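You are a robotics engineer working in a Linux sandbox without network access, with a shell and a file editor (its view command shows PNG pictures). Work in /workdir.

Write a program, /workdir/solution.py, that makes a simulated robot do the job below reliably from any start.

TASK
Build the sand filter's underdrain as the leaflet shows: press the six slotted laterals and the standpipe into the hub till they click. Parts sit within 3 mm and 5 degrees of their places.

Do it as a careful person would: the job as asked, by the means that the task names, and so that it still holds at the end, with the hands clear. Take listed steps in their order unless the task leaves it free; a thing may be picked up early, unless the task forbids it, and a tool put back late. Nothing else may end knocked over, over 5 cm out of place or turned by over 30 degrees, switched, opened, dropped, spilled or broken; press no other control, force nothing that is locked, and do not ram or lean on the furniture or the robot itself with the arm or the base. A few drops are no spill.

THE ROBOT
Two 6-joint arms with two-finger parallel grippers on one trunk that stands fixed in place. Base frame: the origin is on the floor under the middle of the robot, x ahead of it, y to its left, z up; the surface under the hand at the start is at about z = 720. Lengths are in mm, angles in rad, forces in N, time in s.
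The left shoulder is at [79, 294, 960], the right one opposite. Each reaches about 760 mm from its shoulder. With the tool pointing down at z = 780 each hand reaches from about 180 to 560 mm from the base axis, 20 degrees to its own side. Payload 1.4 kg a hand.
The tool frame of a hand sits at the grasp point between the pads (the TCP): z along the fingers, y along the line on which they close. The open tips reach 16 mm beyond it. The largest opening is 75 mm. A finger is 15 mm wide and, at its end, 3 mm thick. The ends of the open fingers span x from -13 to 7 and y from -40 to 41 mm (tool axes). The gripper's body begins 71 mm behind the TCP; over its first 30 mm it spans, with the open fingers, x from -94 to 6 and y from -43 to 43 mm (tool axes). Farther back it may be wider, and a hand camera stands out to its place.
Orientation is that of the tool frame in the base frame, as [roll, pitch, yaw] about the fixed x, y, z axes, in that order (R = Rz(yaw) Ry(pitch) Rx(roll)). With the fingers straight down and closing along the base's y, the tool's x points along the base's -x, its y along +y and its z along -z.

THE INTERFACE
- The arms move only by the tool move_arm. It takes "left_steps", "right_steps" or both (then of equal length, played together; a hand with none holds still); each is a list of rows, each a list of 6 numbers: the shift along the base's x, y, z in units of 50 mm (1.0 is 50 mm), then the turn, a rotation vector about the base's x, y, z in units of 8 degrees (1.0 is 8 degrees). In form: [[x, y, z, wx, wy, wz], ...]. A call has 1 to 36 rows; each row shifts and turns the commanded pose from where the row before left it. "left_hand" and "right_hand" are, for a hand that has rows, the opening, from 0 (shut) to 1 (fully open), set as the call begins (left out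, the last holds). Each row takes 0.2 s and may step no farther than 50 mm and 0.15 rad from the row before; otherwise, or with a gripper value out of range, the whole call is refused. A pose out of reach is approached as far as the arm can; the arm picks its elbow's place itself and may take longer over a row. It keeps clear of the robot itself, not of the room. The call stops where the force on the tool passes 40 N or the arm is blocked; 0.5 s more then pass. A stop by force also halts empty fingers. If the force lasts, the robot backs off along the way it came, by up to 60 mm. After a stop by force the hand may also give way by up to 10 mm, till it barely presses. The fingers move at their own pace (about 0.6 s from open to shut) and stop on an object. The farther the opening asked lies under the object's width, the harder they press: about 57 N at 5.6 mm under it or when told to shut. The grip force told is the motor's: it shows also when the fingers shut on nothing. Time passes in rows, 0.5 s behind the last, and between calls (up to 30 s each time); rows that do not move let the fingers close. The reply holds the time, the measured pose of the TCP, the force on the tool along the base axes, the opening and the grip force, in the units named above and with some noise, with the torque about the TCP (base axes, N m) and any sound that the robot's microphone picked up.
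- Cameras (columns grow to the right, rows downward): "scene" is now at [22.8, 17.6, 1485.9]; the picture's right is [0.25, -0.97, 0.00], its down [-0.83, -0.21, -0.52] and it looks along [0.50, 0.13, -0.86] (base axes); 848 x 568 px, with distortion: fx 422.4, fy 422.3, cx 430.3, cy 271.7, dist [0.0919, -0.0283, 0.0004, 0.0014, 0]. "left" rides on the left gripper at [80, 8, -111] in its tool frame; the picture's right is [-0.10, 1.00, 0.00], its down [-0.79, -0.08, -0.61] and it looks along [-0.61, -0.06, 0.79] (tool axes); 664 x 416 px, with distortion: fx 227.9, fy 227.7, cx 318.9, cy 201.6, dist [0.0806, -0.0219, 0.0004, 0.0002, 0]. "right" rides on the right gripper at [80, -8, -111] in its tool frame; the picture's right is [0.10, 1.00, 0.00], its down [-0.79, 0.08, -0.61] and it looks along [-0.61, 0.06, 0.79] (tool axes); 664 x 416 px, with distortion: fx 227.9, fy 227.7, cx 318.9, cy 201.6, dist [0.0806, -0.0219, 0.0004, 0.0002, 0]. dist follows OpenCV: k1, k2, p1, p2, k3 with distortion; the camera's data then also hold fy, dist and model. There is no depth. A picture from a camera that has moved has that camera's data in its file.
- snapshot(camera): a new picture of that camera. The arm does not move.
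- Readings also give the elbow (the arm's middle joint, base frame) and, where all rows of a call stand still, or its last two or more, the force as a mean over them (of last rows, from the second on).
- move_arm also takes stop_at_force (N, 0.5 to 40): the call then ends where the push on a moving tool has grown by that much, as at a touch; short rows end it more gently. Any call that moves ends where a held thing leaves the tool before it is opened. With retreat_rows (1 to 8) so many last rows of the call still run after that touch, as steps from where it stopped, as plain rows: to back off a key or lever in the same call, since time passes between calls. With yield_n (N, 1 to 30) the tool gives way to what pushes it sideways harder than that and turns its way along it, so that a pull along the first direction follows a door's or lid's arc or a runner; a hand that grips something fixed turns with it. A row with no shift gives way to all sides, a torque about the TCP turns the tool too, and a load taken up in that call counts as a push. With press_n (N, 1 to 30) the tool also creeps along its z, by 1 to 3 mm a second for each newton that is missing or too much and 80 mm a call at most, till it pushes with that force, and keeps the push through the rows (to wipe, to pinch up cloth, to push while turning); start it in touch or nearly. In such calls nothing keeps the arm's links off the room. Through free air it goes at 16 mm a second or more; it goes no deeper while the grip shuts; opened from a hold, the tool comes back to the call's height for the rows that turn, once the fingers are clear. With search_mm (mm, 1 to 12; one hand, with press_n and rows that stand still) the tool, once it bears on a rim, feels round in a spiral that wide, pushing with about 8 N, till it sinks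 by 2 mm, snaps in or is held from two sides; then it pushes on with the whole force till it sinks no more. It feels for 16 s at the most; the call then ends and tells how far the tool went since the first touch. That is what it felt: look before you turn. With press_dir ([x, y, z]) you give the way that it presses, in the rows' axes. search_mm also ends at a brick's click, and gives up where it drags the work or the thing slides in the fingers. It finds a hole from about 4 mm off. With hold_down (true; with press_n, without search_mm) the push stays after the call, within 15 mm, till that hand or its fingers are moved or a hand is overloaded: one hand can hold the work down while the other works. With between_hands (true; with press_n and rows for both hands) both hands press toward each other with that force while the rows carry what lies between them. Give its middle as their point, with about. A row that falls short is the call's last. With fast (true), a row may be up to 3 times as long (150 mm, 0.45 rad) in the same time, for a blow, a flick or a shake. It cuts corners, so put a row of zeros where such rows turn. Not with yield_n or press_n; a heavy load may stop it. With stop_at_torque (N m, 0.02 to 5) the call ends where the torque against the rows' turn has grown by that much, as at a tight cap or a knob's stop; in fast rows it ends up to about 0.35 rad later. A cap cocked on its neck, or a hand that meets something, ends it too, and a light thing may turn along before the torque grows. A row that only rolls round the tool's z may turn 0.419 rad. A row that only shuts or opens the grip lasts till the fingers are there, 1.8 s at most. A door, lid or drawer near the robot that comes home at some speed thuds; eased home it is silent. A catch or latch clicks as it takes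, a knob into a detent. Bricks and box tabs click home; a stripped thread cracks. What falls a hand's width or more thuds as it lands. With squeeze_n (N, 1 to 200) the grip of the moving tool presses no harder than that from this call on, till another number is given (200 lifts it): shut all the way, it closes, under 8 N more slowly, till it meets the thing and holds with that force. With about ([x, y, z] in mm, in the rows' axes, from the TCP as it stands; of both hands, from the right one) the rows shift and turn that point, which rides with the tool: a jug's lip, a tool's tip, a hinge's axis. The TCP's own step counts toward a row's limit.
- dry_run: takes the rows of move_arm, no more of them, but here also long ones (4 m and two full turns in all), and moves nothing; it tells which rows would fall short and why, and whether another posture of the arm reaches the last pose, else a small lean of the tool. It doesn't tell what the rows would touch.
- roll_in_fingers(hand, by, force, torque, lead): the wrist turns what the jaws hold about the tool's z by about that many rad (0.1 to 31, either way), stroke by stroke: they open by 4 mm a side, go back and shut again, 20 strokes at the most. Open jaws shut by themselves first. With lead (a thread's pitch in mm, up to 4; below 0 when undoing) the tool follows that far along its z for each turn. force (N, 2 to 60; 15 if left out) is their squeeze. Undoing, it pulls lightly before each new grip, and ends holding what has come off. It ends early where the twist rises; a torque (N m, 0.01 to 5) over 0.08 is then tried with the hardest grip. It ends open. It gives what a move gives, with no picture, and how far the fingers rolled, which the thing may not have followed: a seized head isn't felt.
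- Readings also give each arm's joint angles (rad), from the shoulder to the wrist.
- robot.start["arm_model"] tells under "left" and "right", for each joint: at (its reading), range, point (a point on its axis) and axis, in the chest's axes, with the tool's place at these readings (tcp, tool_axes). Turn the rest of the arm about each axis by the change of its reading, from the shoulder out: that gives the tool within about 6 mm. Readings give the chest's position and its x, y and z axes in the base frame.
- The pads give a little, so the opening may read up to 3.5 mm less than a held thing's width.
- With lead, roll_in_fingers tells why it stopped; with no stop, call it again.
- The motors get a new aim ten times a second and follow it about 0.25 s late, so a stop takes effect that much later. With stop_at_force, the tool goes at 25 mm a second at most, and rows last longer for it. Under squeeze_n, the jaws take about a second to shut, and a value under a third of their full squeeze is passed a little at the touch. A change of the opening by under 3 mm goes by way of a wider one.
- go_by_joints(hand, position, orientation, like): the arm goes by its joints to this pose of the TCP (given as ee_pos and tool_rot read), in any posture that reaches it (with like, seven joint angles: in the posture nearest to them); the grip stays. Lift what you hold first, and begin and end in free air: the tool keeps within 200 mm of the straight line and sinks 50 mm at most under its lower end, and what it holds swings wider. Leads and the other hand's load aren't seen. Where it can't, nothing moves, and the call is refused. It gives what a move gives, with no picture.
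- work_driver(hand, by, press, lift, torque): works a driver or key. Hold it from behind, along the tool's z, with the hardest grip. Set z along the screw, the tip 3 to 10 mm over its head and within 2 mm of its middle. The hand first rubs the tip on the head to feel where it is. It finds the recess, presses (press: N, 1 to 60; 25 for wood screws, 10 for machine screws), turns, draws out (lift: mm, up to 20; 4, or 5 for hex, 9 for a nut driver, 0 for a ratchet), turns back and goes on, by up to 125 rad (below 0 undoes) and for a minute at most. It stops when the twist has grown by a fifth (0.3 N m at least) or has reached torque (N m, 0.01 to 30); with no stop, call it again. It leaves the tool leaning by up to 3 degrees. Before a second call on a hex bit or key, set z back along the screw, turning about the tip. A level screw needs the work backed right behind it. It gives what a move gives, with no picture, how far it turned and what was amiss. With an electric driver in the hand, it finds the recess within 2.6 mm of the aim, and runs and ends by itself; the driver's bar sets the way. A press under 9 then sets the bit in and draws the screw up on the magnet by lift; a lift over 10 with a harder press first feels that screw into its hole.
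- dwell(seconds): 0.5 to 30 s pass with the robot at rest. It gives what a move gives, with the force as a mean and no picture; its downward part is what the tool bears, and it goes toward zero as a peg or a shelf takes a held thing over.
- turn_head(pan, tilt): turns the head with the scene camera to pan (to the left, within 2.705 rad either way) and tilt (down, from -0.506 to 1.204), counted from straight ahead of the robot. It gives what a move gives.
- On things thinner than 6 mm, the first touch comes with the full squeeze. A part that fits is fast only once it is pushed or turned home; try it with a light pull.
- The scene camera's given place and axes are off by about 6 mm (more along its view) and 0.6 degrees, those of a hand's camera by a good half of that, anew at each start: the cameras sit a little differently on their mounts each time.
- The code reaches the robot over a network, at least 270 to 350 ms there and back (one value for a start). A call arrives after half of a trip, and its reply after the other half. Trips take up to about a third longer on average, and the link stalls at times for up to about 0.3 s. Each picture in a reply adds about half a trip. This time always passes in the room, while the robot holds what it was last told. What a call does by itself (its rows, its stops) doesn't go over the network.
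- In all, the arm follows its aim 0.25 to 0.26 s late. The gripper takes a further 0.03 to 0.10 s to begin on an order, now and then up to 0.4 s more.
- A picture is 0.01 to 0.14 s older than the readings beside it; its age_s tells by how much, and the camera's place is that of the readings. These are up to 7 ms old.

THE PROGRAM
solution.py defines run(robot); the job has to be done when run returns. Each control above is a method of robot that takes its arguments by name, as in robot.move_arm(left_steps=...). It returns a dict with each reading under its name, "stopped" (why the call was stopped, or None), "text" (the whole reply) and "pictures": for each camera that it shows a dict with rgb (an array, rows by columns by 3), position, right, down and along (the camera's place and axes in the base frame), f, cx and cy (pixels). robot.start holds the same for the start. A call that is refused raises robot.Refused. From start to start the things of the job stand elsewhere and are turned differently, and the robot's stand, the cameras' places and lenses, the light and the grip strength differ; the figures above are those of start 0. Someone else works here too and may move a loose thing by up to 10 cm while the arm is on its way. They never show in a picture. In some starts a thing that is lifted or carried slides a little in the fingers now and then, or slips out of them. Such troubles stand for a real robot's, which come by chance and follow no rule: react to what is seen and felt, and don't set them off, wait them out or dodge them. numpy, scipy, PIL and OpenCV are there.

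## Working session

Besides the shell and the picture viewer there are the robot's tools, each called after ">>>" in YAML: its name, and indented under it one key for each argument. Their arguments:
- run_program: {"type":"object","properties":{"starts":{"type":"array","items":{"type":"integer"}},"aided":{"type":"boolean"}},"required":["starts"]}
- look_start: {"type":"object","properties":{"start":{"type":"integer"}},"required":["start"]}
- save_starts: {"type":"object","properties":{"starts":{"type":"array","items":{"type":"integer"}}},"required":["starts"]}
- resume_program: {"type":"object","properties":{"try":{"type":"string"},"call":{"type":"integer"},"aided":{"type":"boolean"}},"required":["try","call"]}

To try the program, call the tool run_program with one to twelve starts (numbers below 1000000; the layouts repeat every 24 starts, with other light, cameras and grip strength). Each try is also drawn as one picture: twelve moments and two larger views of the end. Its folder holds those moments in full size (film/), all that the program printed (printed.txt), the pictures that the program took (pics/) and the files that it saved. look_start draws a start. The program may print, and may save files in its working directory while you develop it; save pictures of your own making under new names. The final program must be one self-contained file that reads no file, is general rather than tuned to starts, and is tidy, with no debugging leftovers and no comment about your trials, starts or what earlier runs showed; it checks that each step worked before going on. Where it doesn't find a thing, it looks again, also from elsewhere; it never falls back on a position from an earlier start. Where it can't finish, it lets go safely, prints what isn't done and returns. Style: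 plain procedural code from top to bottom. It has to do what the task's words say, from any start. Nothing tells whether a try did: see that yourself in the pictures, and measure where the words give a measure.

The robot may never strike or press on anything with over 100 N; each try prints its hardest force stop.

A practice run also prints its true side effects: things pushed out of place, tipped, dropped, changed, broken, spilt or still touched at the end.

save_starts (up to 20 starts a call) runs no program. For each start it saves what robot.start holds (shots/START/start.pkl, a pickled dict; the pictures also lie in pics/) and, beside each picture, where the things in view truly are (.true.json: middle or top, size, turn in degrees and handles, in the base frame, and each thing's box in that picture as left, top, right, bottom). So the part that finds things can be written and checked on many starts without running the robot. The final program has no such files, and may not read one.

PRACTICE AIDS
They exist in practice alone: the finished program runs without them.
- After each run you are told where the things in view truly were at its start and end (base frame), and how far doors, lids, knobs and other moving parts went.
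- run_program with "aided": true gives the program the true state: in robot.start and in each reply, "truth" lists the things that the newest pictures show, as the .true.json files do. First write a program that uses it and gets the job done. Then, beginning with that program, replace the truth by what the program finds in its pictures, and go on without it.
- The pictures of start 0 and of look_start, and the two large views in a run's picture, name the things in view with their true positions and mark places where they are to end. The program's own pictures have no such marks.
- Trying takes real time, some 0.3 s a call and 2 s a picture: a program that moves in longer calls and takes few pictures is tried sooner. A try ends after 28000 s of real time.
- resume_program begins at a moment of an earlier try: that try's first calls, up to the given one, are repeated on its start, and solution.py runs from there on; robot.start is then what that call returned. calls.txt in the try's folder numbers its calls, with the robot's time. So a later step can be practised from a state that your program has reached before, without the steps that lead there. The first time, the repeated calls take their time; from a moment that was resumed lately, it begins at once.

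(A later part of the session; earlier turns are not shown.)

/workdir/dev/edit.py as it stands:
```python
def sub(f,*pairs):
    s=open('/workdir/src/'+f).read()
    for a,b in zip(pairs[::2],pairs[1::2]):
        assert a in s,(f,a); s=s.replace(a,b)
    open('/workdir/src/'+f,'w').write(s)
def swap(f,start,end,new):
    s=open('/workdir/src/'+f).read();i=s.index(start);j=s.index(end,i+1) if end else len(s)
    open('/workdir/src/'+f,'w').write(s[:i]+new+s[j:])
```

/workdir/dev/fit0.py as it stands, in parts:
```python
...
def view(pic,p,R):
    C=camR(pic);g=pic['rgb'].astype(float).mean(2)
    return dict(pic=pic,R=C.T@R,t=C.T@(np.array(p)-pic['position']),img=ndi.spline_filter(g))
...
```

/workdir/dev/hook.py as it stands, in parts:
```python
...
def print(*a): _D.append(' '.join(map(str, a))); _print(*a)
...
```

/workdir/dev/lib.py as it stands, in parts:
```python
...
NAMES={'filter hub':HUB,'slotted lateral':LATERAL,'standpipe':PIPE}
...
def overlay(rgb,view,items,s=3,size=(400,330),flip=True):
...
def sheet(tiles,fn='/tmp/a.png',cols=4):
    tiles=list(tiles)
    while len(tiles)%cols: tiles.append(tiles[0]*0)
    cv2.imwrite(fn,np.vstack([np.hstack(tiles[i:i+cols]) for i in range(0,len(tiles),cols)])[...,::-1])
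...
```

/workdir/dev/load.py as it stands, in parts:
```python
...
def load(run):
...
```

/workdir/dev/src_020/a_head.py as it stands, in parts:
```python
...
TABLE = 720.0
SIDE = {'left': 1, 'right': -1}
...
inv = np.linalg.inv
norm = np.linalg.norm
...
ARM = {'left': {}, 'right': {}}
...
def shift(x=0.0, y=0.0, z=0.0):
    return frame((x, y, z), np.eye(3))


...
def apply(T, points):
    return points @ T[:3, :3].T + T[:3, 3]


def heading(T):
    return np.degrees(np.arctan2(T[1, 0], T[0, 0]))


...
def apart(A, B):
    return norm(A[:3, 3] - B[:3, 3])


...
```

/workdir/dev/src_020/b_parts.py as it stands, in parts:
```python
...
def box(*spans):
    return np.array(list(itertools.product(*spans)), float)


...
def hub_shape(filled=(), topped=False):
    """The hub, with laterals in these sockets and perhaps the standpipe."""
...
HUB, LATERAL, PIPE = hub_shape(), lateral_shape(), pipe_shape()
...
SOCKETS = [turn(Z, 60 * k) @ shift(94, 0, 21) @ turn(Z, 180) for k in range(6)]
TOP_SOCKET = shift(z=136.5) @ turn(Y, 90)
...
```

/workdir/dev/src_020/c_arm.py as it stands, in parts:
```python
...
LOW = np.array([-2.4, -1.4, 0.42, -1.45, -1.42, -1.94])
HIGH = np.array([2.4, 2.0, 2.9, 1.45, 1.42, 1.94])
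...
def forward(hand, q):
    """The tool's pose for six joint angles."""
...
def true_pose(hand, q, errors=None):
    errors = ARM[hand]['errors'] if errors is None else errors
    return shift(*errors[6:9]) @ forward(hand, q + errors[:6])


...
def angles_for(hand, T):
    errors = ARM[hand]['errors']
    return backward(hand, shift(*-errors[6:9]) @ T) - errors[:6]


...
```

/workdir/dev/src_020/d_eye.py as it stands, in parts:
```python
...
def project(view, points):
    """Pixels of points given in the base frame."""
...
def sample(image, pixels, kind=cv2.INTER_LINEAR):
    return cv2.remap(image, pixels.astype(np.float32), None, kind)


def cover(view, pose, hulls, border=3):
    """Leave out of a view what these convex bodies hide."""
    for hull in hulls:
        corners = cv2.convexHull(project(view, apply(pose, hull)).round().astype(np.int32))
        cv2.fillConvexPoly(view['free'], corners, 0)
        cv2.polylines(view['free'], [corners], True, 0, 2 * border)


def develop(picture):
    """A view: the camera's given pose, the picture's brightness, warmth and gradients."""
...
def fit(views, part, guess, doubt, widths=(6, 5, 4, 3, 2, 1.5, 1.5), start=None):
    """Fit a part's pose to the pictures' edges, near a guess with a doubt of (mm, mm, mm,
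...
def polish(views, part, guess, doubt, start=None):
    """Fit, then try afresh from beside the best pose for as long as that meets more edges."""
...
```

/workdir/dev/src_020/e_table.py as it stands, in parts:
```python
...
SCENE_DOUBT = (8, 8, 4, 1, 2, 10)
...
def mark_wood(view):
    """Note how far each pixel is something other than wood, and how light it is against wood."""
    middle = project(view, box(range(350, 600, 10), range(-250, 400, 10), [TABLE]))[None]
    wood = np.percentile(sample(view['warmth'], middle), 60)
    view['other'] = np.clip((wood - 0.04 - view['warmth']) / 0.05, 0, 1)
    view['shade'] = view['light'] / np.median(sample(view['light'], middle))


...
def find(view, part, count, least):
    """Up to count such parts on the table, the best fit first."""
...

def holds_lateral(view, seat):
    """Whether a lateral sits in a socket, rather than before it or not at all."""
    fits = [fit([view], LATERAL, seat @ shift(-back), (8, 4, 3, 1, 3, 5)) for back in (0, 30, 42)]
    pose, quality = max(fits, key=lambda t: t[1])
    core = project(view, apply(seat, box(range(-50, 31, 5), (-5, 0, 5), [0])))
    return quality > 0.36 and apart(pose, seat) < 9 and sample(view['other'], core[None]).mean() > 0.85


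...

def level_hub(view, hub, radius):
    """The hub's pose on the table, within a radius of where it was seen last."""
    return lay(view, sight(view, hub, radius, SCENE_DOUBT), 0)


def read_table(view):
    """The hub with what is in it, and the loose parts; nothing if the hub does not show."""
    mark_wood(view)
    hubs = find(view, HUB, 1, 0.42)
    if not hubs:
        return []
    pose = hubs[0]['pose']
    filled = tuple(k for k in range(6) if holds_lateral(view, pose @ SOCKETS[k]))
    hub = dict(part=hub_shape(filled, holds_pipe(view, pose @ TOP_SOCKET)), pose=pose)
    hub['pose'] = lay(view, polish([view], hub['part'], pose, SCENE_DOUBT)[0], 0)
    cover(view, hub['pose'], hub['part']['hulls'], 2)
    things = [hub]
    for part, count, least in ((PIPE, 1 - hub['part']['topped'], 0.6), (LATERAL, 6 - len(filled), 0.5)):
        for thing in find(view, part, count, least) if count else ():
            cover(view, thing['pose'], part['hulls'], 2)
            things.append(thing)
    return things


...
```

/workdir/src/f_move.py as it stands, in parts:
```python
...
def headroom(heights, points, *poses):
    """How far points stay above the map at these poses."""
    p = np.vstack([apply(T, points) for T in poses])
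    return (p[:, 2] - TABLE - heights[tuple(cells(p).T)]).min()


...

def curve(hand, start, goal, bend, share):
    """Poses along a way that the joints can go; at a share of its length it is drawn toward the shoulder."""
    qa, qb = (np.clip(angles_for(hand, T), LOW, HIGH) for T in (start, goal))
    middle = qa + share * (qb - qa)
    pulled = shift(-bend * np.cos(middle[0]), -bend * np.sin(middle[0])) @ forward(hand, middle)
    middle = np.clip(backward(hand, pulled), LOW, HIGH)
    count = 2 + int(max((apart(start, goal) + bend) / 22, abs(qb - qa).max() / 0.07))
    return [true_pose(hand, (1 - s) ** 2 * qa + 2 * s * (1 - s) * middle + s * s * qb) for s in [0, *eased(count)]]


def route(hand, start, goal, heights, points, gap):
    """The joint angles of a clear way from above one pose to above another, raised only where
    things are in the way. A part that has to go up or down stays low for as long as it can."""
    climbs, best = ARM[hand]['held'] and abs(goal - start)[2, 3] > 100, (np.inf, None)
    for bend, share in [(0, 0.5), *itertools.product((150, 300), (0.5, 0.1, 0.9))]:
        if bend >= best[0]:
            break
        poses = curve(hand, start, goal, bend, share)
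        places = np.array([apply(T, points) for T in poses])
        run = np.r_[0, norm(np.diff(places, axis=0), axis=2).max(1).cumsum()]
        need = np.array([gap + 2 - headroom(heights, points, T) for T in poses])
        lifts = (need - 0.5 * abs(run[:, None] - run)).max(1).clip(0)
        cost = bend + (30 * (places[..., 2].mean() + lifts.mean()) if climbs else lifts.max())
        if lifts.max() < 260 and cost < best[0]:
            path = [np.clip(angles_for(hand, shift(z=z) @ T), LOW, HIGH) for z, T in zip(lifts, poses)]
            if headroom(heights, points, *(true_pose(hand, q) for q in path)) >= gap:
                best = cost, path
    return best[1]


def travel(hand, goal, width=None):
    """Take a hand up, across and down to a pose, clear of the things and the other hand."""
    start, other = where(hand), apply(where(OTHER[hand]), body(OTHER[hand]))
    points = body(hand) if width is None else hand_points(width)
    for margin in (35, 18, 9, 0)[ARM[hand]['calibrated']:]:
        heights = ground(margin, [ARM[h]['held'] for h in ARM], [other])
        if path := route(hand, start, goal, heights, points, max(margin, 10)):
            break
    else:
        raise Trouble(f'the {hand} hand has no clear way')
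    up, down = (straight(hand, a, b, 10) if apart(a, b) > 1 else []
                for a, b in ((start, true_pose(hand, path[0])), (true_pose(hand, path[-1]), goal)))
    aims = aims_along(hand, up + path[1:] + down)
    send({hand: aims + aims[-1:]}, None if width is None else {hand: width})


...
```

```bash
cd /workdir/dev; cat > /tmp/e.py <<'E'
import sys; sys.path.insert(0,'/workdir/dev')
from edit import *
sub('f_move.py','''def curve(hand, start, goal, bend, share):
    """Poses along a way that the joints can go; at a share of its length it is drawn toward the shoulder."""''',
'''def curve(hand, start, goal, pull, share):
    """Poses along a way that the joints can go; at a share of its length it is pulled back and aside."""''',
'''    middle = qa + share * (qb - qa)
    pulled = shift(-bend * np.cos(middle[0]), -bend * np.sin(middle[0])) @ forward(hand, middle)
''','''    pulled = shift(-pull[0], pull[1] * SIDE[hand]) @ forward(hand, qa + share * (qb - qa))
''','(apart(start, goal) + bend)','(apart(start, goal) + norm(pull))',
'''    for bend, share in [(0, 0.5), *itertools.product((150, 300), (0.5, 0.1, 0.9))]:
        if bend >= best[0]:
            break
        poses = curve(hand, start, goal, bend, share)
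''','''    for pull, share in [((0, 0), 0.5), *itertools.product([(150, 0), (250, 100), (300, 0)], (0.5, 0.05, 0.95))]:
        if norm(pull) >= best[0]:
            break
        poses = curve(hand, start, goal, pull, share)
''','cost = bend + (','cost = norm(pull) + (')
E
python /tmp/e.py; sed -i '/^for bend,share in itertools/,$d' r2.py; python r2.py | tail -3;  cat > r3.py <<'E'
exec(open('lib.py').read())
C=sorted(pickle.load(open('/tmp/c0.pkl','rb'))+pickle.load(open('/tmp/c1.pkl','rb')),key=lambda c:c['s'])
for c in C:
    h=c['hand'];ARM[h]['held']=dict(part=PIPE);t0=time.time();path=route(h,c['start'],c['goal'],c['heights'],c['points'],18)
    P=[true_pose(h,q)@inv(c['grip']) for q in path];ix=np.linspace(0,len(P)-1,8).round().astype(int)
    print(c['s'],len(P),'%.2f'%(time.time()-t0),'dq%.2f'%abs(np.diff(path,axis=0)).max(),' '.join(f"{P[i][0,3]:.0f},{P[i][1,3]:.0f}:{P[i][2,3]-720:.0f}" for i in ix))
E
python r3.py
```

```text
18 720,-175:56 710,-184:54 691,-195:56 666,-199:58 638,-192:52 609,-173:63 581,-144:90 555,-109:127 529,-71:141 500,-33:149 467,-0:156 433,24:176 404,38:179
9 720,-175:46 710,-184:46 691,-195:48 666,-199:44 638,-192:44 609,-173:55 581,-144:79 555,-109:119 529,-71:131 500,-33:141 467,-0:148 433,24:167 404,38:179
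0 720,-175:46 710,-184:46 691,-195:48 666,-199:38 638,-192:44 609,-173:55 581,-144:69 555,-109:117 529,-71:131 500,-33:141 467,-0:147 433,24:167 404,38:179
0 35 0.05 dq0.07 628,-153:53 600,-173:54 547,-184:55 494,-172:91 473,-148:126 473,-87:147 457,1:156 420,60:186
1 41 0.07 dq0.07 641,-351:56 605,-373:55 561,-380:44 516,-349:57 493,-270:83 475,-155:140 443,-56:153 400,20:186
2 36 0.05 dq0.09 659,-161:56 634,-179:56 590,-186:49 544,-163:67 509,-117:94 484,-56:146 444,6:173 400,40:186
3 40 0.06 dq0.09 536,-358:53 501,-380:56 460,-390:48 427,-373:68 438,-330:92 478,-210:114 463,-69:147 400,40:186
4 32 0.05 dq0.09 744,-179:58 734,-173:56 707,-146:55 675,-102:67 626,-35:109 577,9:136 504,36:175 460,40:186
5 34 0.05 dq0.08 615,-160:53 584,-182:55 540,-193:48 477,-182:87 440,-153:126 439,-93:147 430,-23:169 400,40:186
6 38 0.05 dq0.07 766,-239:57 740,-256:54 678,-259:44 613,-223:53 553,-162:110 514,-95:136 492,-11:175 480,40:186
7 27 0.04 dq0.08 638,-79:53 617,-71:54 587,-56:56 533,-26:86 483,4:128 448,26:171 425,36:177 400,40:186
8 34 0.05 dq0.07 651,-140:53 621,-160:54 577,-169:50 513,-154:88 467,-120:119 449,-65:148 431,-8:174 400,40:186
9 42 0.07 dq0.13 561,-139:54 532,-162:54 487,-181:53 454,-174:63 448,-145:85 448,-84:124 428,-10:156 400,40:186
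10 41 0.06 dq0.12 652,-196:54 635,-191:54 610,-178:54 577,-145:57 548,-95:84 513,-36:129 475,8:153 440,40:186
11 35 0.05 dq0.08 606,-203:53 576,-225:55 524,-238:63 474,-224:99 455,-198:127 457,-134:149 439,-41:156 400,20:186
12 26 0.04 dq0.10 610,-56:53 588,-48:55 555,-34:76 493,-9:100 449,9:140 416,25:168 407,34:176 400,40:186
13 30 0.05 dq0.08 702,-156:54 686,-150:55 655,-129:56 614,-91:92 560,-33:117 517,7:150 473,31:176 440,40:186
14 30 0.05 dq0.08 738,-149:54 722,-142:55 689,-119:52 640,-79:61 571,-20:99 518,16:149 472,34:176 440,40:186
15 36 0.06 dq0.09 581,-220:53 553,-242:55 505,-257:48 458,-248:67 443,-216:94 457,-141:147 442,-32:154 400,40:186
16 34 0.06 dq0.08 646,-325:53 627,-319:55 603,-297:57 568,-239:64 534,-159:92 500,-71:142 464,-6:171 420,40:186
17 37 0.06 dq0.11 559,-17:54 540,-11:56 508,-2:75 471,10:73 433,28:79 405,42:127 377,53:175 360,60:186
18 33 0.05 dq0.08 720,-188:56 703,-179:55 677,-155:58 632,-96:66 585,-39:89 513,17:141 453,37:176 400,40:186
19 39 0.06 dq0.08 702,-256:57 679,-273:55 632,-280:51 595,-251:71 568,-183:102 544,-104:151 476,-16:156 420,20:186
20 36 0.06 dq0.09 553,-226:53 523,-249:55 474,-266:48 430,-262:67 424,-236:94 451,-158:142 442,-39:154 400,40:186
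21 34 0.05 dq0.07 607,-142:53 576,-164:55 532,-176:50 471,-168:87 436,-143:126 436,-86:148 428,-20:172 400,40:186
22 33 0.06 dq0.09 592,-306:54 574,-301:56 551,-281:58 521,-229:69 503,-174:93 482,-90:135 448,-25:173 400,20:186
23 37 0.06 dq0.08 578,-265:53 549,-286:55 502,-300:48 459,-289:65 449,-244:96 466,-156:141 446,-36:154 400,40:186
```

```bash
cd /workdir/dev; cat > /tmp/e.py <<'E'
import sys; sys.path.insert(0,'/workdir/dev')
from edit import *
swap('f_move.py','def route(','def travel(','''def route(hand, start, goal, heights, points, gap):
    """The joint angles of a clear way from above one pose to above another, raised only where
    things are in the way. A part that has far to go up or down is kept low for long."""
    climb, best = (goal - start)[2, 3] if ARM[hand]['held'] else 0, (np.inf, None)
    for pull, share in [((0, 0), 0.5), *itertools.product([(150, 0), (250, 100), (300, 0)], (0.5, 0.05, 0.95))]:
        cost = norm(pull) + 3 * abs(climb) * (share if climb > 0 else 1 - share)
        if cost >= best[0]:
            continue
        poses = curve(hand, start, goal, pull, share)
        run = np.r_[0, norm(np.diff([apply(T, points) for T in poses], axis=0), axis=2).max(1).cumsum()]
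        need = np.array([gap + 2 - headroom(heights, points, T) for T in poses])
        lifts = (need - 0.5 * abs(run[:, None] - run)).max(1).clip(0)
        path = [np.clip(angles_for(hand, shift(z=z) @ T), LOW, HIGH) for z, T in zip(lifts, poses)]
        if lifts.max() < 260 and headroom(heights, points, *(true_pose(hand, q) for q in path)) >= gap:
            best = min(best, (cost + lifts.max(), path), key=lambda way: way[0])
    return best[1]


''')
E
python /tmp/e.py; python r2.py | tail -3 | head -1; python r3.py | head -12
```

```text
18 720,-175:56 710,-184:54 691,-195:56 666,-199:58 638,-192:52 609,-173:63 581,-144:90 555,-109:127 529,-71:141 500,-33:149 467,-0:156 433,24:176 404,38:179
0 29 0.01 dq0.08 628,-153:53 610,-147:54 575,-127:78 533,-93:97 498,-52:128 476,-6:162 448,37:177 420,60:186
1 35 0.02 dq0.08 641,-351:56 622,-348:55 590,-324:55 550,-267:63 516,-202:85 473,-113:140 432,-31:173 400,20:186
2 31 0.01 dq0.10 659,-161:56 646,-155:55 614,-126:68 581,-82:99 542,-31:114 499,11:147 437,37:177 400,40:186
3 35 0.02 dq0.09 536,-358:53 518,-355:55 490,-334:58 468,-290:69 467,-241:91 476,-144:137 449,-29:156 400,40:186
4 32 0.02 dq0.09 744,-179:58 734,-173:56 707,-146:55 675,-102:67 626,-35:109 577,9:136 504,36:175 460,40:186
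5 29 0.01 dq0.08 615,-160:53 597,-154:55 561,-134:73 513,-99:95 470,-59:129 445,-19:168 422,18:176 400,40:186
6 32 0.02 dq0.09 766,-239:57 750,-233:56 707,-204:47 654,-155:69 573,-82:111 521,-35:157 490,13:176 480,40:186
7 27 0.01 dq0.08 638,-79:53 617,-71:54 587,-56:56 533,-26:86 483,4:128 448,26:171 425,36:177 400,40:186
8 29 0.01 dq0.08 651,-140:53 633,-133:54 597,-112:52 547,-74:96 497,-32:125 458,3:168 425,28:176 400,40:186
9 42 0.02 dq0.12 561,-139:54 542,-134:54 513,-121:66 486,-96:75 471,-66:90 451,-24:125 423,16:160 400,40:186
10 41 0.02 dq0.12 652,-196:54 635,-191:54 610,-178:54 577,-145:57 548,-95:84 513,-36:129 475,8:153 440,40:186
11 30 0.02 dq0.09 606,-203:53 589,-198:57 559,-181:77 522,-148:96 484,-95:132 463,-47:162 431,-3:176 400,20:186
```

```bash
cd /workdir/dev; cat > r4.py <<'E'
exec(open('lib.py').read())
L=pickle.load(open('../runs/020_start23/log.pkl','rb'));tiles=[]
for a in L['looks']:
    if a['cam']=='scene' and 320<=a['n']<=328:
        v=develop(a['pic']);mark_wood(v);hubs=find(v,HUB,1,0.2)
        T=a['truth'];T=T['things'] if isinstance(T,dict) else T;th=[t for t in T if t['name']=='filter hub']
        if not hubs: print(a['n'],'none');continue
        pose=hubs[0]['pose'];q=fit([v],HUB,pose,SCENE_DOUBT)[1]
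        p,qp=fit([v],PIPE,pose@TOP_SOCKET,(8,4,3,1,3,5))
        print(a['n'],pose[:3,3],heading(pose),q,th and (th[0]['centre'],th[0]['yaw']),[holds_lateral(v,pose@s) for s in SOCKETS],qp,(p-pose@TOP_SOCKET)[:3,3])
        v['free'][:]=1
        tiles.append(overlay(a['pic']['rgb'],v,[(hub_shape(tuple(range(6)),True),pose)],s=3,size=(500,450),flip=False))
sheet(tiles,cols=2)
E
python r4.py
```

```text
322 [386.62  39.85 720.  ] 30.653730584198772 0.46067298492068265 ([382.0, 40.0, 749.0], -149.0) [np.False_, np.True_, np.True_, np.True_, np.True_, np.True_] 0.7853075081178393 [-6.59 -0.67 15.04]
324 [383.5   38.75 720.  ] 30.38305452994275 0.45481449065824375 ([382.0, 40.0, 749.0], -149.0) [np.False_, np.True_, np.True_, np.True_, np.True_, np.True_] 0.8295743529808229 [-6.75  0.14 16.55]
326 [387.05  41.98 720.  ] 30.588232289955076 0.45455488468639205 ([382.0, 40.0, 749.0], -149.0) [np.True_, np.True_, np.True_, np.True_, np.True_, np.True_] 0.7676852806488951 [-6.97 -1.75 15.73]
328 [388.4   38.85 720.  ] 30.391946075344926 0.46729125845839603 ([382.0, 40.0, 749.0], -149.0) [np.True_, np.True_, np.True_, np.True_, np.True_, np.True_] 0.7791525936411895 [-7.05 -0.6  15.67]
```

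View /tmp/a.png

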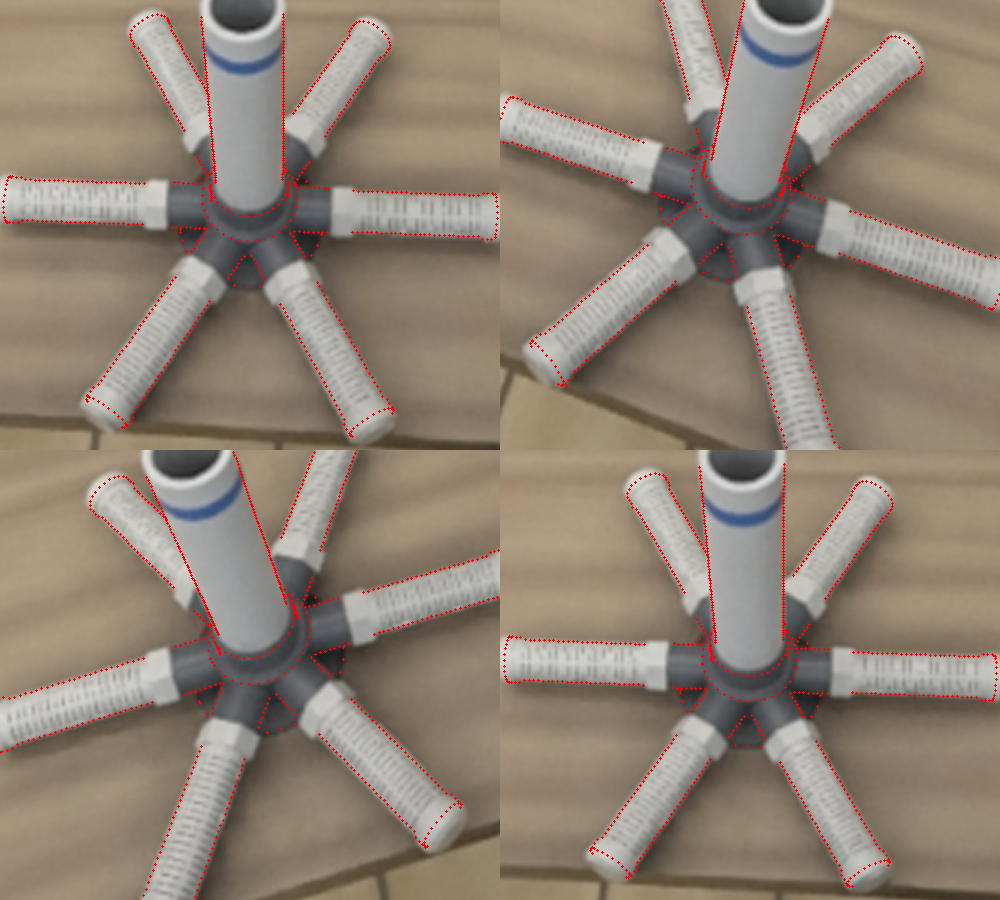

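```bash
cd /workdir/dev; cat > r5.py <<'E'
exec(open('lib.py').read())
import re
np.set_printoptions(precision=0,suppress=True,linewidth=200)
def things_of(a):
    T=a['truth'];return T['things'] if isinstance(T,dict) else T
def along(v,pose,h):
    return (pose[2,3]-TABLE-h)/-v['pose'][2,2]
for d in sorted(glob.glob('../runs/020*')):
    L=pickle.load(open(d+'/log.pkl','rb'));ns=[int(m) for m in re.findall(r'\[\s*(\d+)\s+\d+\] survey',open(d+'/detail.txt').read())]
    out=[]
    for a in L['looks']:
        if a['cam']=='scene' and a['n'] in ns[:1]:
            v=develop(a['pic']);mark_wood(v);_l=lay;raw=[]
            def lay(view,pose,h): raw.append(along(view,pose,h));return _l(view,pose,h)
            th=read_table(v);lay=_l
            err=[min(((t['pose'][:2,3]-u['centre'][:2]) for u in things_of(a)),key=norm) for t in th]
            out.append(f"{np.array(raw)} med {np.median(raw[1:]):.1f}")
        if a['cam']=='scene' and a['n'] in ns[-2:]:
            v=develop(a['pic']);mark_wood(v);pose=find(v,HUB,1,.3)[0]['pose']
            p,q=polish([v],hub_shape(tuple(range(6))),pose,(8,8,8,1,1,10));out.append(f"full {along(v,p,0):.1f} q{q:.2f}")
    print(d[-7:],*out)
E
python r5.py
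```

```text
start10 [-2. -2. -5. -0. -0. -3.  1. -1. -2.] med -1.7 full 1.4 q0.76 full -1.1 q0.64
start11 [-1. -2. -1. -1.  3. -1. -2. -4. -2.] med -1.5 full 5.2 q0.77 full 5.0 q0.64
start12 [-2. -4. -2.  0.  0.  3. -1. -1. -0.] med -0.7 full 5.4 q0.79 full 6.1 q0.66
start13 [-6. -7. -7.  0. -1.  2.  1. -3. -1.] med -0.8 full -2.2 q0.79 full -1.2 q0.78
start14 [-4. -7. -6. -1.  1. -1. -3. -1. -3.] med -2.0 full -1.0 q0.78 full -0.3 q0.68
start15 [ 7.  5.  4.  3.  4.  5.  2.  3. -5.] med 3.5 full 14.0 q0.76 full 15.8 q0.66
start16 [ 2.  0.  4. -0.  2.  1. -1.  1. -0.] med 0.7 full 7.4 q0.78 full 8.1 q0.66
start18 [ 5.  3. -9. -0. -0. -0.  1. -1.  2.] med -0.1 full 8.8 q0.76 full 9.5 q0.63
start20 [-4. -5. -6. -2.  0. -1. -0. -2. -7.] med -1.8 full 0.1 q0.79 full -1.1 q0.67
start21 [-2. -3.  0.  0. -2. -2. -0. -2. -1.] med -1.5 full 4.1 q0.74 full 3.9 q0.64
start23 [9. 8. 8. 5. 3. 3. 7. 2. 2.] med 4.3 full 19.7 q0.65 full 20.6 q0.67
_start8 [-1. -2.  4. -0.  0.  1. -1. -1. -2.] med -0.4 full 10.5 q0.80 full 8.3 q0.66
```

```bash
cd /workdir/dev; cat > /tmp/e.py <<'E'
import sys; sys.path.insert(0,'/workdir/dev')
from edit import *
swap('e_table.py','def holds_lateral(','def level_hub(','''def is_seated(view, part, seat, least):
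    """Whether a part sits in a socket, rather than before it or not at all."""
    pose, quality = max((fit([view], part, seat @ shift(-back), (8, 4, 4, 1, 3, 5)) for back in (0, 30, 42)),
                        key=lambda t: t[1])
    ray = (seat - view['pose'])[:3, 3]
    aside = norm(np.cross(ray / norm(ray), (pose - seat)[:3, 3]))
    core = project(view, apply(seat, box(range(-50, 31, 5), (-5, 0, 5), [0])))
    return quality > least and aside < 8 and sample(view['other'], core[None]).mean() > 0.85


def read_hub(view, pose):
    """The hub at about this pose with what is in it, and how well that fits the picture."""
    topped, beside = is_seated(view, PIPE, pose @ TOP_SOCKET, 0.5), dict(view, free=view['free'].copy())
    if topped:
        cover(beside, pose @ TOP_SOCKET, PIPE['hulls'], 2)
    part = hub_shape(tuple(k for k in range(6) if is_seated(beside, LATERAL, pose @ SOCKETS[k], 0.36)), topped)
    pose, quality = polish([view], part, pose, SCENE_DOUBT)
    return dict(part=part, pose=lay(view, pose, 0)), quality


''')
swap('e_table.py',"    hubs = find(view, HUB, 1, 0.42)","        for thing in find(",'''    hub, quality = max((read_hub(view, t['pose']) for t in find(view, HUB, 2, 0.33)),
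                       key=lambda t: t[1], default=(None, 0))
    if quality < 0.52:
        return []
    cover(view, hub['pose'], hub['part']['hulls'], 2)
    things = [hub]
    for part, count, least in ((PIPE, 1 - hub['part']['topped'], 0.6), (LATERAL, 6 - len(hub['part']['filled']), 0.5)):
''')
E
python /tmp/e.py; cat > r6.py <<'E'
exec(open('lib.py').read())
import re
def things_of(a):
    T=a['truth'];return T['things'] if isinstance(T,dict) else T
R=[]
for d in sorted(glob.glob('../runs/'+sys.argv[1]))[int(sys.argv[2])::2]:
    L=pickle.load(open(d+'/log.pkl','rb'));txt=open((glob.glob(d+'/detail.txt')+[d+'/printed.txt'])[0]).read();ns=[int(m) for m in re.findall(r'\[\s*(\d+)\s+\d+\] survey',txt)][:13]
    for a in L['looks']:
        if a['cam']=='scene' and (a['n'] in ns or '23' in d[-2:] and 320<a['n']<330):
            v=develop(a['pic']);mark_wood(v);T=things_of(a);th=[t for t in T if t['name']=='filter hub']
            if not th: continue
            for c in find(v,HUB,2,.33):
                true=norm(c['pose'][:2,3]-th[0]['centre'][:2])<30
                hub,q=read_hub(v,c['pose']);R.append(('hub',true,q,fit([v],HUB,c['pose'],SCENE_DOUBT)[1],0,d[-11:],a['n']))
                if not true: continue
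                pose=c['pose'];off=np.r_[th[0]['centre'][:2]-pose[:2,3],0];v2=dict(v,free=v['free'].copy())
                for part,seat in [(PIPE,pose@TOP_SOCKET)]+[(LATERAL,pose@s) for s in SOCKETS]:
                    tr=any(NAMES.get(t['name']) is part and norm(t['centre']-seat[:3,3]-off)<9 for t in T)
                    p,q=max((fit([v2],part,seat@shift(-back),(8,4,4,1,3,5)) for back in (0,30,42)),key=lambda t:t[1])
                    ray=(seat-v['pose'])[:3,3];aside=norm(np.cross(ray/norm(ray),(p-seat)[:3,3]));core=project(v,apply(seat,box(range(-50,31,5),(-5,0,5),[0])))
                    R.append((part['name'],tr,q,aside,sample(v['other'],core[None]).mean(),d[-11:],a['n']))
                    if part is PIPE and tr: cover(v2,seat,PIPE['hulls'],2)
pickle.dump(R,open(f'/tmp/R{sys.argv[2]}.pkl','wb'))
E
cat > r7.py <<'E'
import pickle
R=pickle.load(open('/tmp/R0.pkl','rb'))+pickle.load(open('/tmp/R1.pkl','rb'))
f=lambda rs:' '.join(f"({r[2]:.2f} {r[3]:.2f} {r[4]:.2f} {r[5][-2:]}@{r[6]})" for r in rs[:4])
for n in ('hub','standpipe','lateral'):
    t=[r for r in R if r[0]==n and r[1]];u=[r for r in R if r[0]==n and not r[1]]
    print(n,len(t),len(u));print(' true low q',f(sorted(t,key=lambda r:r[2])));print(' true',f(sorted(t,key=lambda r:r[3] if n=='hub' else -r[3])));print(' true low core',f(sorted(t,key=lambda r:r[4])))
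    print(' false',f(sorted([r for r in u if n=='hub' or r[3]<10 and r[4]>.7],key=lambda r:-r[2])))
E
export OMP_NUM_THREADS=1 OPENBLAS_NUM_THREADS=1; (timeout 570 python r6.py '020*' 0 & timeout 570 python r6.py '020*' 1; wait); python r7.py
```

```text
hub 130 91
 true low q (0.68 0.68 0.00 16@50) (0.68 0.68 0.00 t8@4) (0.68 0.68 0.00 12@47) (0.68 0.69 0.00 21@104)
 true (0.71 0.45 0.00 23@326) (0.73 0.45 0.00 23@324) (0.72 0.46 0.00 23@322) (0.72 0.47 0.00 23@328)
 true low core (0.70 0.70 0.00 10@4) (0.73 0.73 0.00 10@26) (0.74 0.74 0.00 10@46) (0.74 0.74 0.00 10@67)
 false (0.40 0.31 0.00 10@271) (0.40 0.31 0.00 10@219) (0.39 0.31 0.00 10@307) (0.39 0.32 0.00 10@120)
standpipe 16 114
 true low q (0.75 0.88 1.00 t8@308) (0.77 0.47 1.00 16@339) (0.77 2.21 1.00 23@344) (0.78 1.64 1.00 23@326)
 true (0.81 2.81 1.00 18@334) (0.77 2.21 1.00 23@344) (0.84 2.20 1.00 23@324) (0.79 2.04 1.00 23@328)
 true low core (0.81 1.90 1.00 10@307) (0.78 2.02 1.00 12@424) (0.85 0.85 1.00 14@305) (0.77 0.47 1.00 16@339)
 false 
lateral 368 412
 true low q (0.43 4.91 1.00 10@271) (0.51 0.35 1.00 15@250) (0.51 0.51 1.00 23@326) (0.51 0.15 1.00 21@285)
 true (0.60 6.22 1.00 t8@272) (0.58 6.21 1.00 18@295) (0.58 6.11 1.00 18@255) (0.58 6.08 1.00 18@274)
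 true low core (0.57 0.49 1.00 10@120) (0.69 1.00 1.00 10@120) (0.64 1.19 1.00 10@141) (0.66 0.96 1.00 10@141)
 false 
```

```bash
cd /workdir/dev; python - <<'E'
import sys; sys.path.insert(0,'/workdir/dev')
from edit import *
sub('e_table.py','''    pose, quality = max((fit([view], part, seat @ shift(-back), (8, 4, 4, 1, 3, 5)) for back in (0, 30, 42)),
                        key=lambda t: t[1])
''','''    fits = [fit([view], part, seat @ shift(-back), (8, 4, 4, 1, 3, 5)) for back in (-5, 0, 5, 30, 42)]
    pose, quality = max(fits, key=lambda t: t[1])
''','aside < 8','aside < 9','quality < 0.52','quality < 0.54')
E
grep -n 'errors\|line_up\|press\|back_out' ../runs/020_start12/detail.txt | cut -c1-190; cat ../runs/020_start12/detail.txt | sed -n '/^\[10[0-9]/p;/^\[11[0-9]/p' | cut -c1-200
```

```text
9:[ 26    80]   errors [  0.4  -2.9  24.1 -25.4 -16.5   7.5  -8.2   1.5   4.8  -0.1   3.2  -0.9  -5.5   0.5   0.6]
25:[ 67   196]   errors [ -6.9   8.5  -2.6  29.  -50.6 -52.4   2.6  -3.   -0.4  -1.7   0.5  -0.4  -2.3  -0.3   0.2]
38:[ 98   262]   line_up left q0.76 [-0.3 -0.1  0.3  0.   0.3 -0.2] bore [-4.  0.]
40:[105   277]   line_up right q0.66 [ 0.1  0.5 -0.2 -0.  -0.3 -0.1] bore [ 2.  -0.5]
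41:[105   277] press l [-24.9  -1.2   1.6   0.1  -0.2  -0.2] F[-1.5  4.6 -2.9] r [-26.6  -0.5   0.7  -0.1  -0.1   0.1] F[-4.6  4.3  0.9]
52:[115   292]   pressed False 1 depth 15.0
56:[121   301]   back_out ['left'] q0.69
58:[128   312]   line_up left q0.78 [ 0.1 -0.2  0.1  0.  -1.  -0.2] bore [-4.  0.]
59:[128   312] press l [-28.7  -0.   -0.4   0.3   0.   -0.1] F[-1.5  4.  -3.5] r [ 0. -0.  0. -0. -0.  0.] F[-4.3  3.7  1. ]
68:[136   324]   pressed True 1 depth 2.1
89:[196   465]   line_up left q0.75 [ 0.8 -0.1  0.  -0.   0.1 -0.1] bore [-4.5  0.5]
91:[204   480]   line_up right q0.67 [-2.9  0.4 -0.9 -0.   0.2 -0.2] bore [ 2.5 -1.2]
92:[204   480] press l [-26.9   1.2   0.7   0.2   0.   -0. ] F[-1.9 -2.   0.8] r [-29.1   1.6  -0.1   0.1   0.3   0.1] F[-3.7  3.8  1.8]
103:[214   495]   pressed False 1 depth 18.0
107:[220   504]   back_out ['left'] q0.74
109:[227   515]   line_up left q0.76 [-0.   0.1 -0.   0.   0.1 -0.1] bore [-3.7  0.2]
110:[227   515] press l [-27.1   2.2   0.2   0.4  -0.2   0.1] F[-2.5 -3.2  0.6] r [-0. -0.  0.  0. -0. -0.] F[-2.8  4.   0.7]
118:[234   526]   pressed True 1 depth 1.0
139:[294   663]   line_up left q0.78 [-0.2 -0.1  0.1  0.  -0.2 -0.4] bore [-4.   0.5]
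141:[301   676]   line_up right q0.67 [-0.4  0.5 -0.8  0.  -0.3 -0. ] bore [ 1.8 -0.8]
142:[301   676] press l [-27.3   2.4   1.2   0.5  -0.2  -0. ] F[-1.1 -2.3  1.7] r [-28.3  -2.    0.1  -0.3  -0.1  -0.1] F[-2.9  4.   2.9]
153:[311   692]   pressed False 1 depth 18.2
157:[317   701]   back_out ['left'] q0.75
159:[324   712]   line_up left q0.77 [ 0.   0.  -0.1 -0.   0.   0.2] bore [-3.5  0.2]
160:[324   712] press l [-27.2  -0.3  -0.5   0.1   0.1   0.1] F[-2.4 -4.2  0.3] r [ 0.  0. -0.  0.  0.  0.] F[-3.9  3.7  0.4]
170:[334   727]   pressed False 0 depth 16.9
174:[340   737]   back_out ['left'] q0.73
176:[348   750]   line_up left q0.76 [-0.1  0.1  0.  -0.   0.1  0.1] bore [-3.8  0.2]
177:[348   750] press l [-27.4  -0.2   1.1   0.    0.1  -0.3] F[-2.8 -5.2  1.5] r [-0.  0.  0.  0. -0.  0.] F[-3.3  4.8 -0. ]
187:[358   765]   pressed False 0 depth 13.7
191:[364   774]   back_out ['left'] q0.74
193:[371   786]   line_up left q0.77 [ 0.  -0.   0.  -0.  -0.9 -0. ] bore [-4.2  0.2]
194:[371   786] press l [-28.3  -1.4  -0.4  -0.1   0.2  -0.1] F[-2.  -4.6  1.4] r [ 0. -0. -0. -0. -0. -0.] F[-3.3  4.3  0.4]
202:[378   796]   pressed True 1 depth 1.4
214:[411   885] press r [-32.1  -2.   -1.3  -0.    0.2  -0.4] F[0.4 1.1 1.9]
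222:[418   895]   pressed True 1 depth 3.3
[105   277]   creep right True [0.6 1.4 0.3]
[105   277]   line_up right q0.66 [ 0.1  0.5 -0.2 -0.  -0.3 -0.1] bore [ 2.  -0.5]
[105   277] press l [-24.9  -1.2   1.6   0.1  -0.2  -0.2] F[-1.5  4.6 -2.9] r [-26.6  -0.5   0.7  -0.1  -0.1   0.1] F[-4.6  4.3  0.9]
[106   278]      l [-24.1   1.5   0.9   0.4  -0.1   0.3] F[-1.  -2.2  1.9] r [-23.2   1.3   0.1   0.   -0.    0.1] F[-3.5  3.5  1.4]
[107   280]      l [-19.3   2.    1.    0.5  -0.1   0.2] F[-1.  -0.6  2.1] r [-18.8  -1.2   1.   -0.1  -0.1  -0. ] F[-5.1  3.7  1.8]
[108   281]      l [-16.8  -1.2  -1.6  -0.2   0.2   0.1] F[-1.9 -4.   1.9] r [-16.3   0.3  -1.    0.1   0.1  -0.1] F[-4.5  4.1  0.8]
[109   283]      l [-14.3  -2.8  -1.9  -0.4   0.3  -0.2] F[-2.  -3.5  2. ] r [-12.6  -1.5   0.   -0.    0.1  -0.2] F[-5.1  3.6  1.3]
[110   284]      l [-10.6  -4.1  -1.7  -0.7   0.2  -0.2] F[-2.7 -3.5  2.3] r [-8.3  0.7  0.5  0.1  0.   0.2] F[-5.4  4.   1.2]
[111   284]    heard snap
[111   286]      l [-8.8 -2.9 -1.1 -1.   0.1  0.7] F[-5.8 -4.   3. ] r [-6.2  1.2  1.2 -0.  -0.1  0.3] F[-7.5  3.7  2.7]
[112   287]      l [-7.6 -1.4 -0.1 -0.7  0.   0.7] F[-10.6  -0.4   3.9] r [-6.2  1.3  1.5  0.3  0.1  0.2] F[-9.5  4.9  3.2]
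[113   289]      l [-6.3 -1.8 -0.3 -0.7  0.2  0.3] F[-12.4   0.1   5.6] r [-5.7  0.8  1.3  0.3  0.2  0.2] F[-11.1   4.6   3.9]
[114   290]      l [-4.8 -2.2 -0.4 -0.6  0.3  0. ] F[-13.4   0.6   5.9] r [-5.5  0.3  1.4  0.2  0.2  0. ] F[-13.3   5.2   5.1]
[115   292]   pressed False 1 depth 15.0
[116   294]   draw_back 14 -> 26.9
[118   298]   draw_back 30 -> 31.0
```

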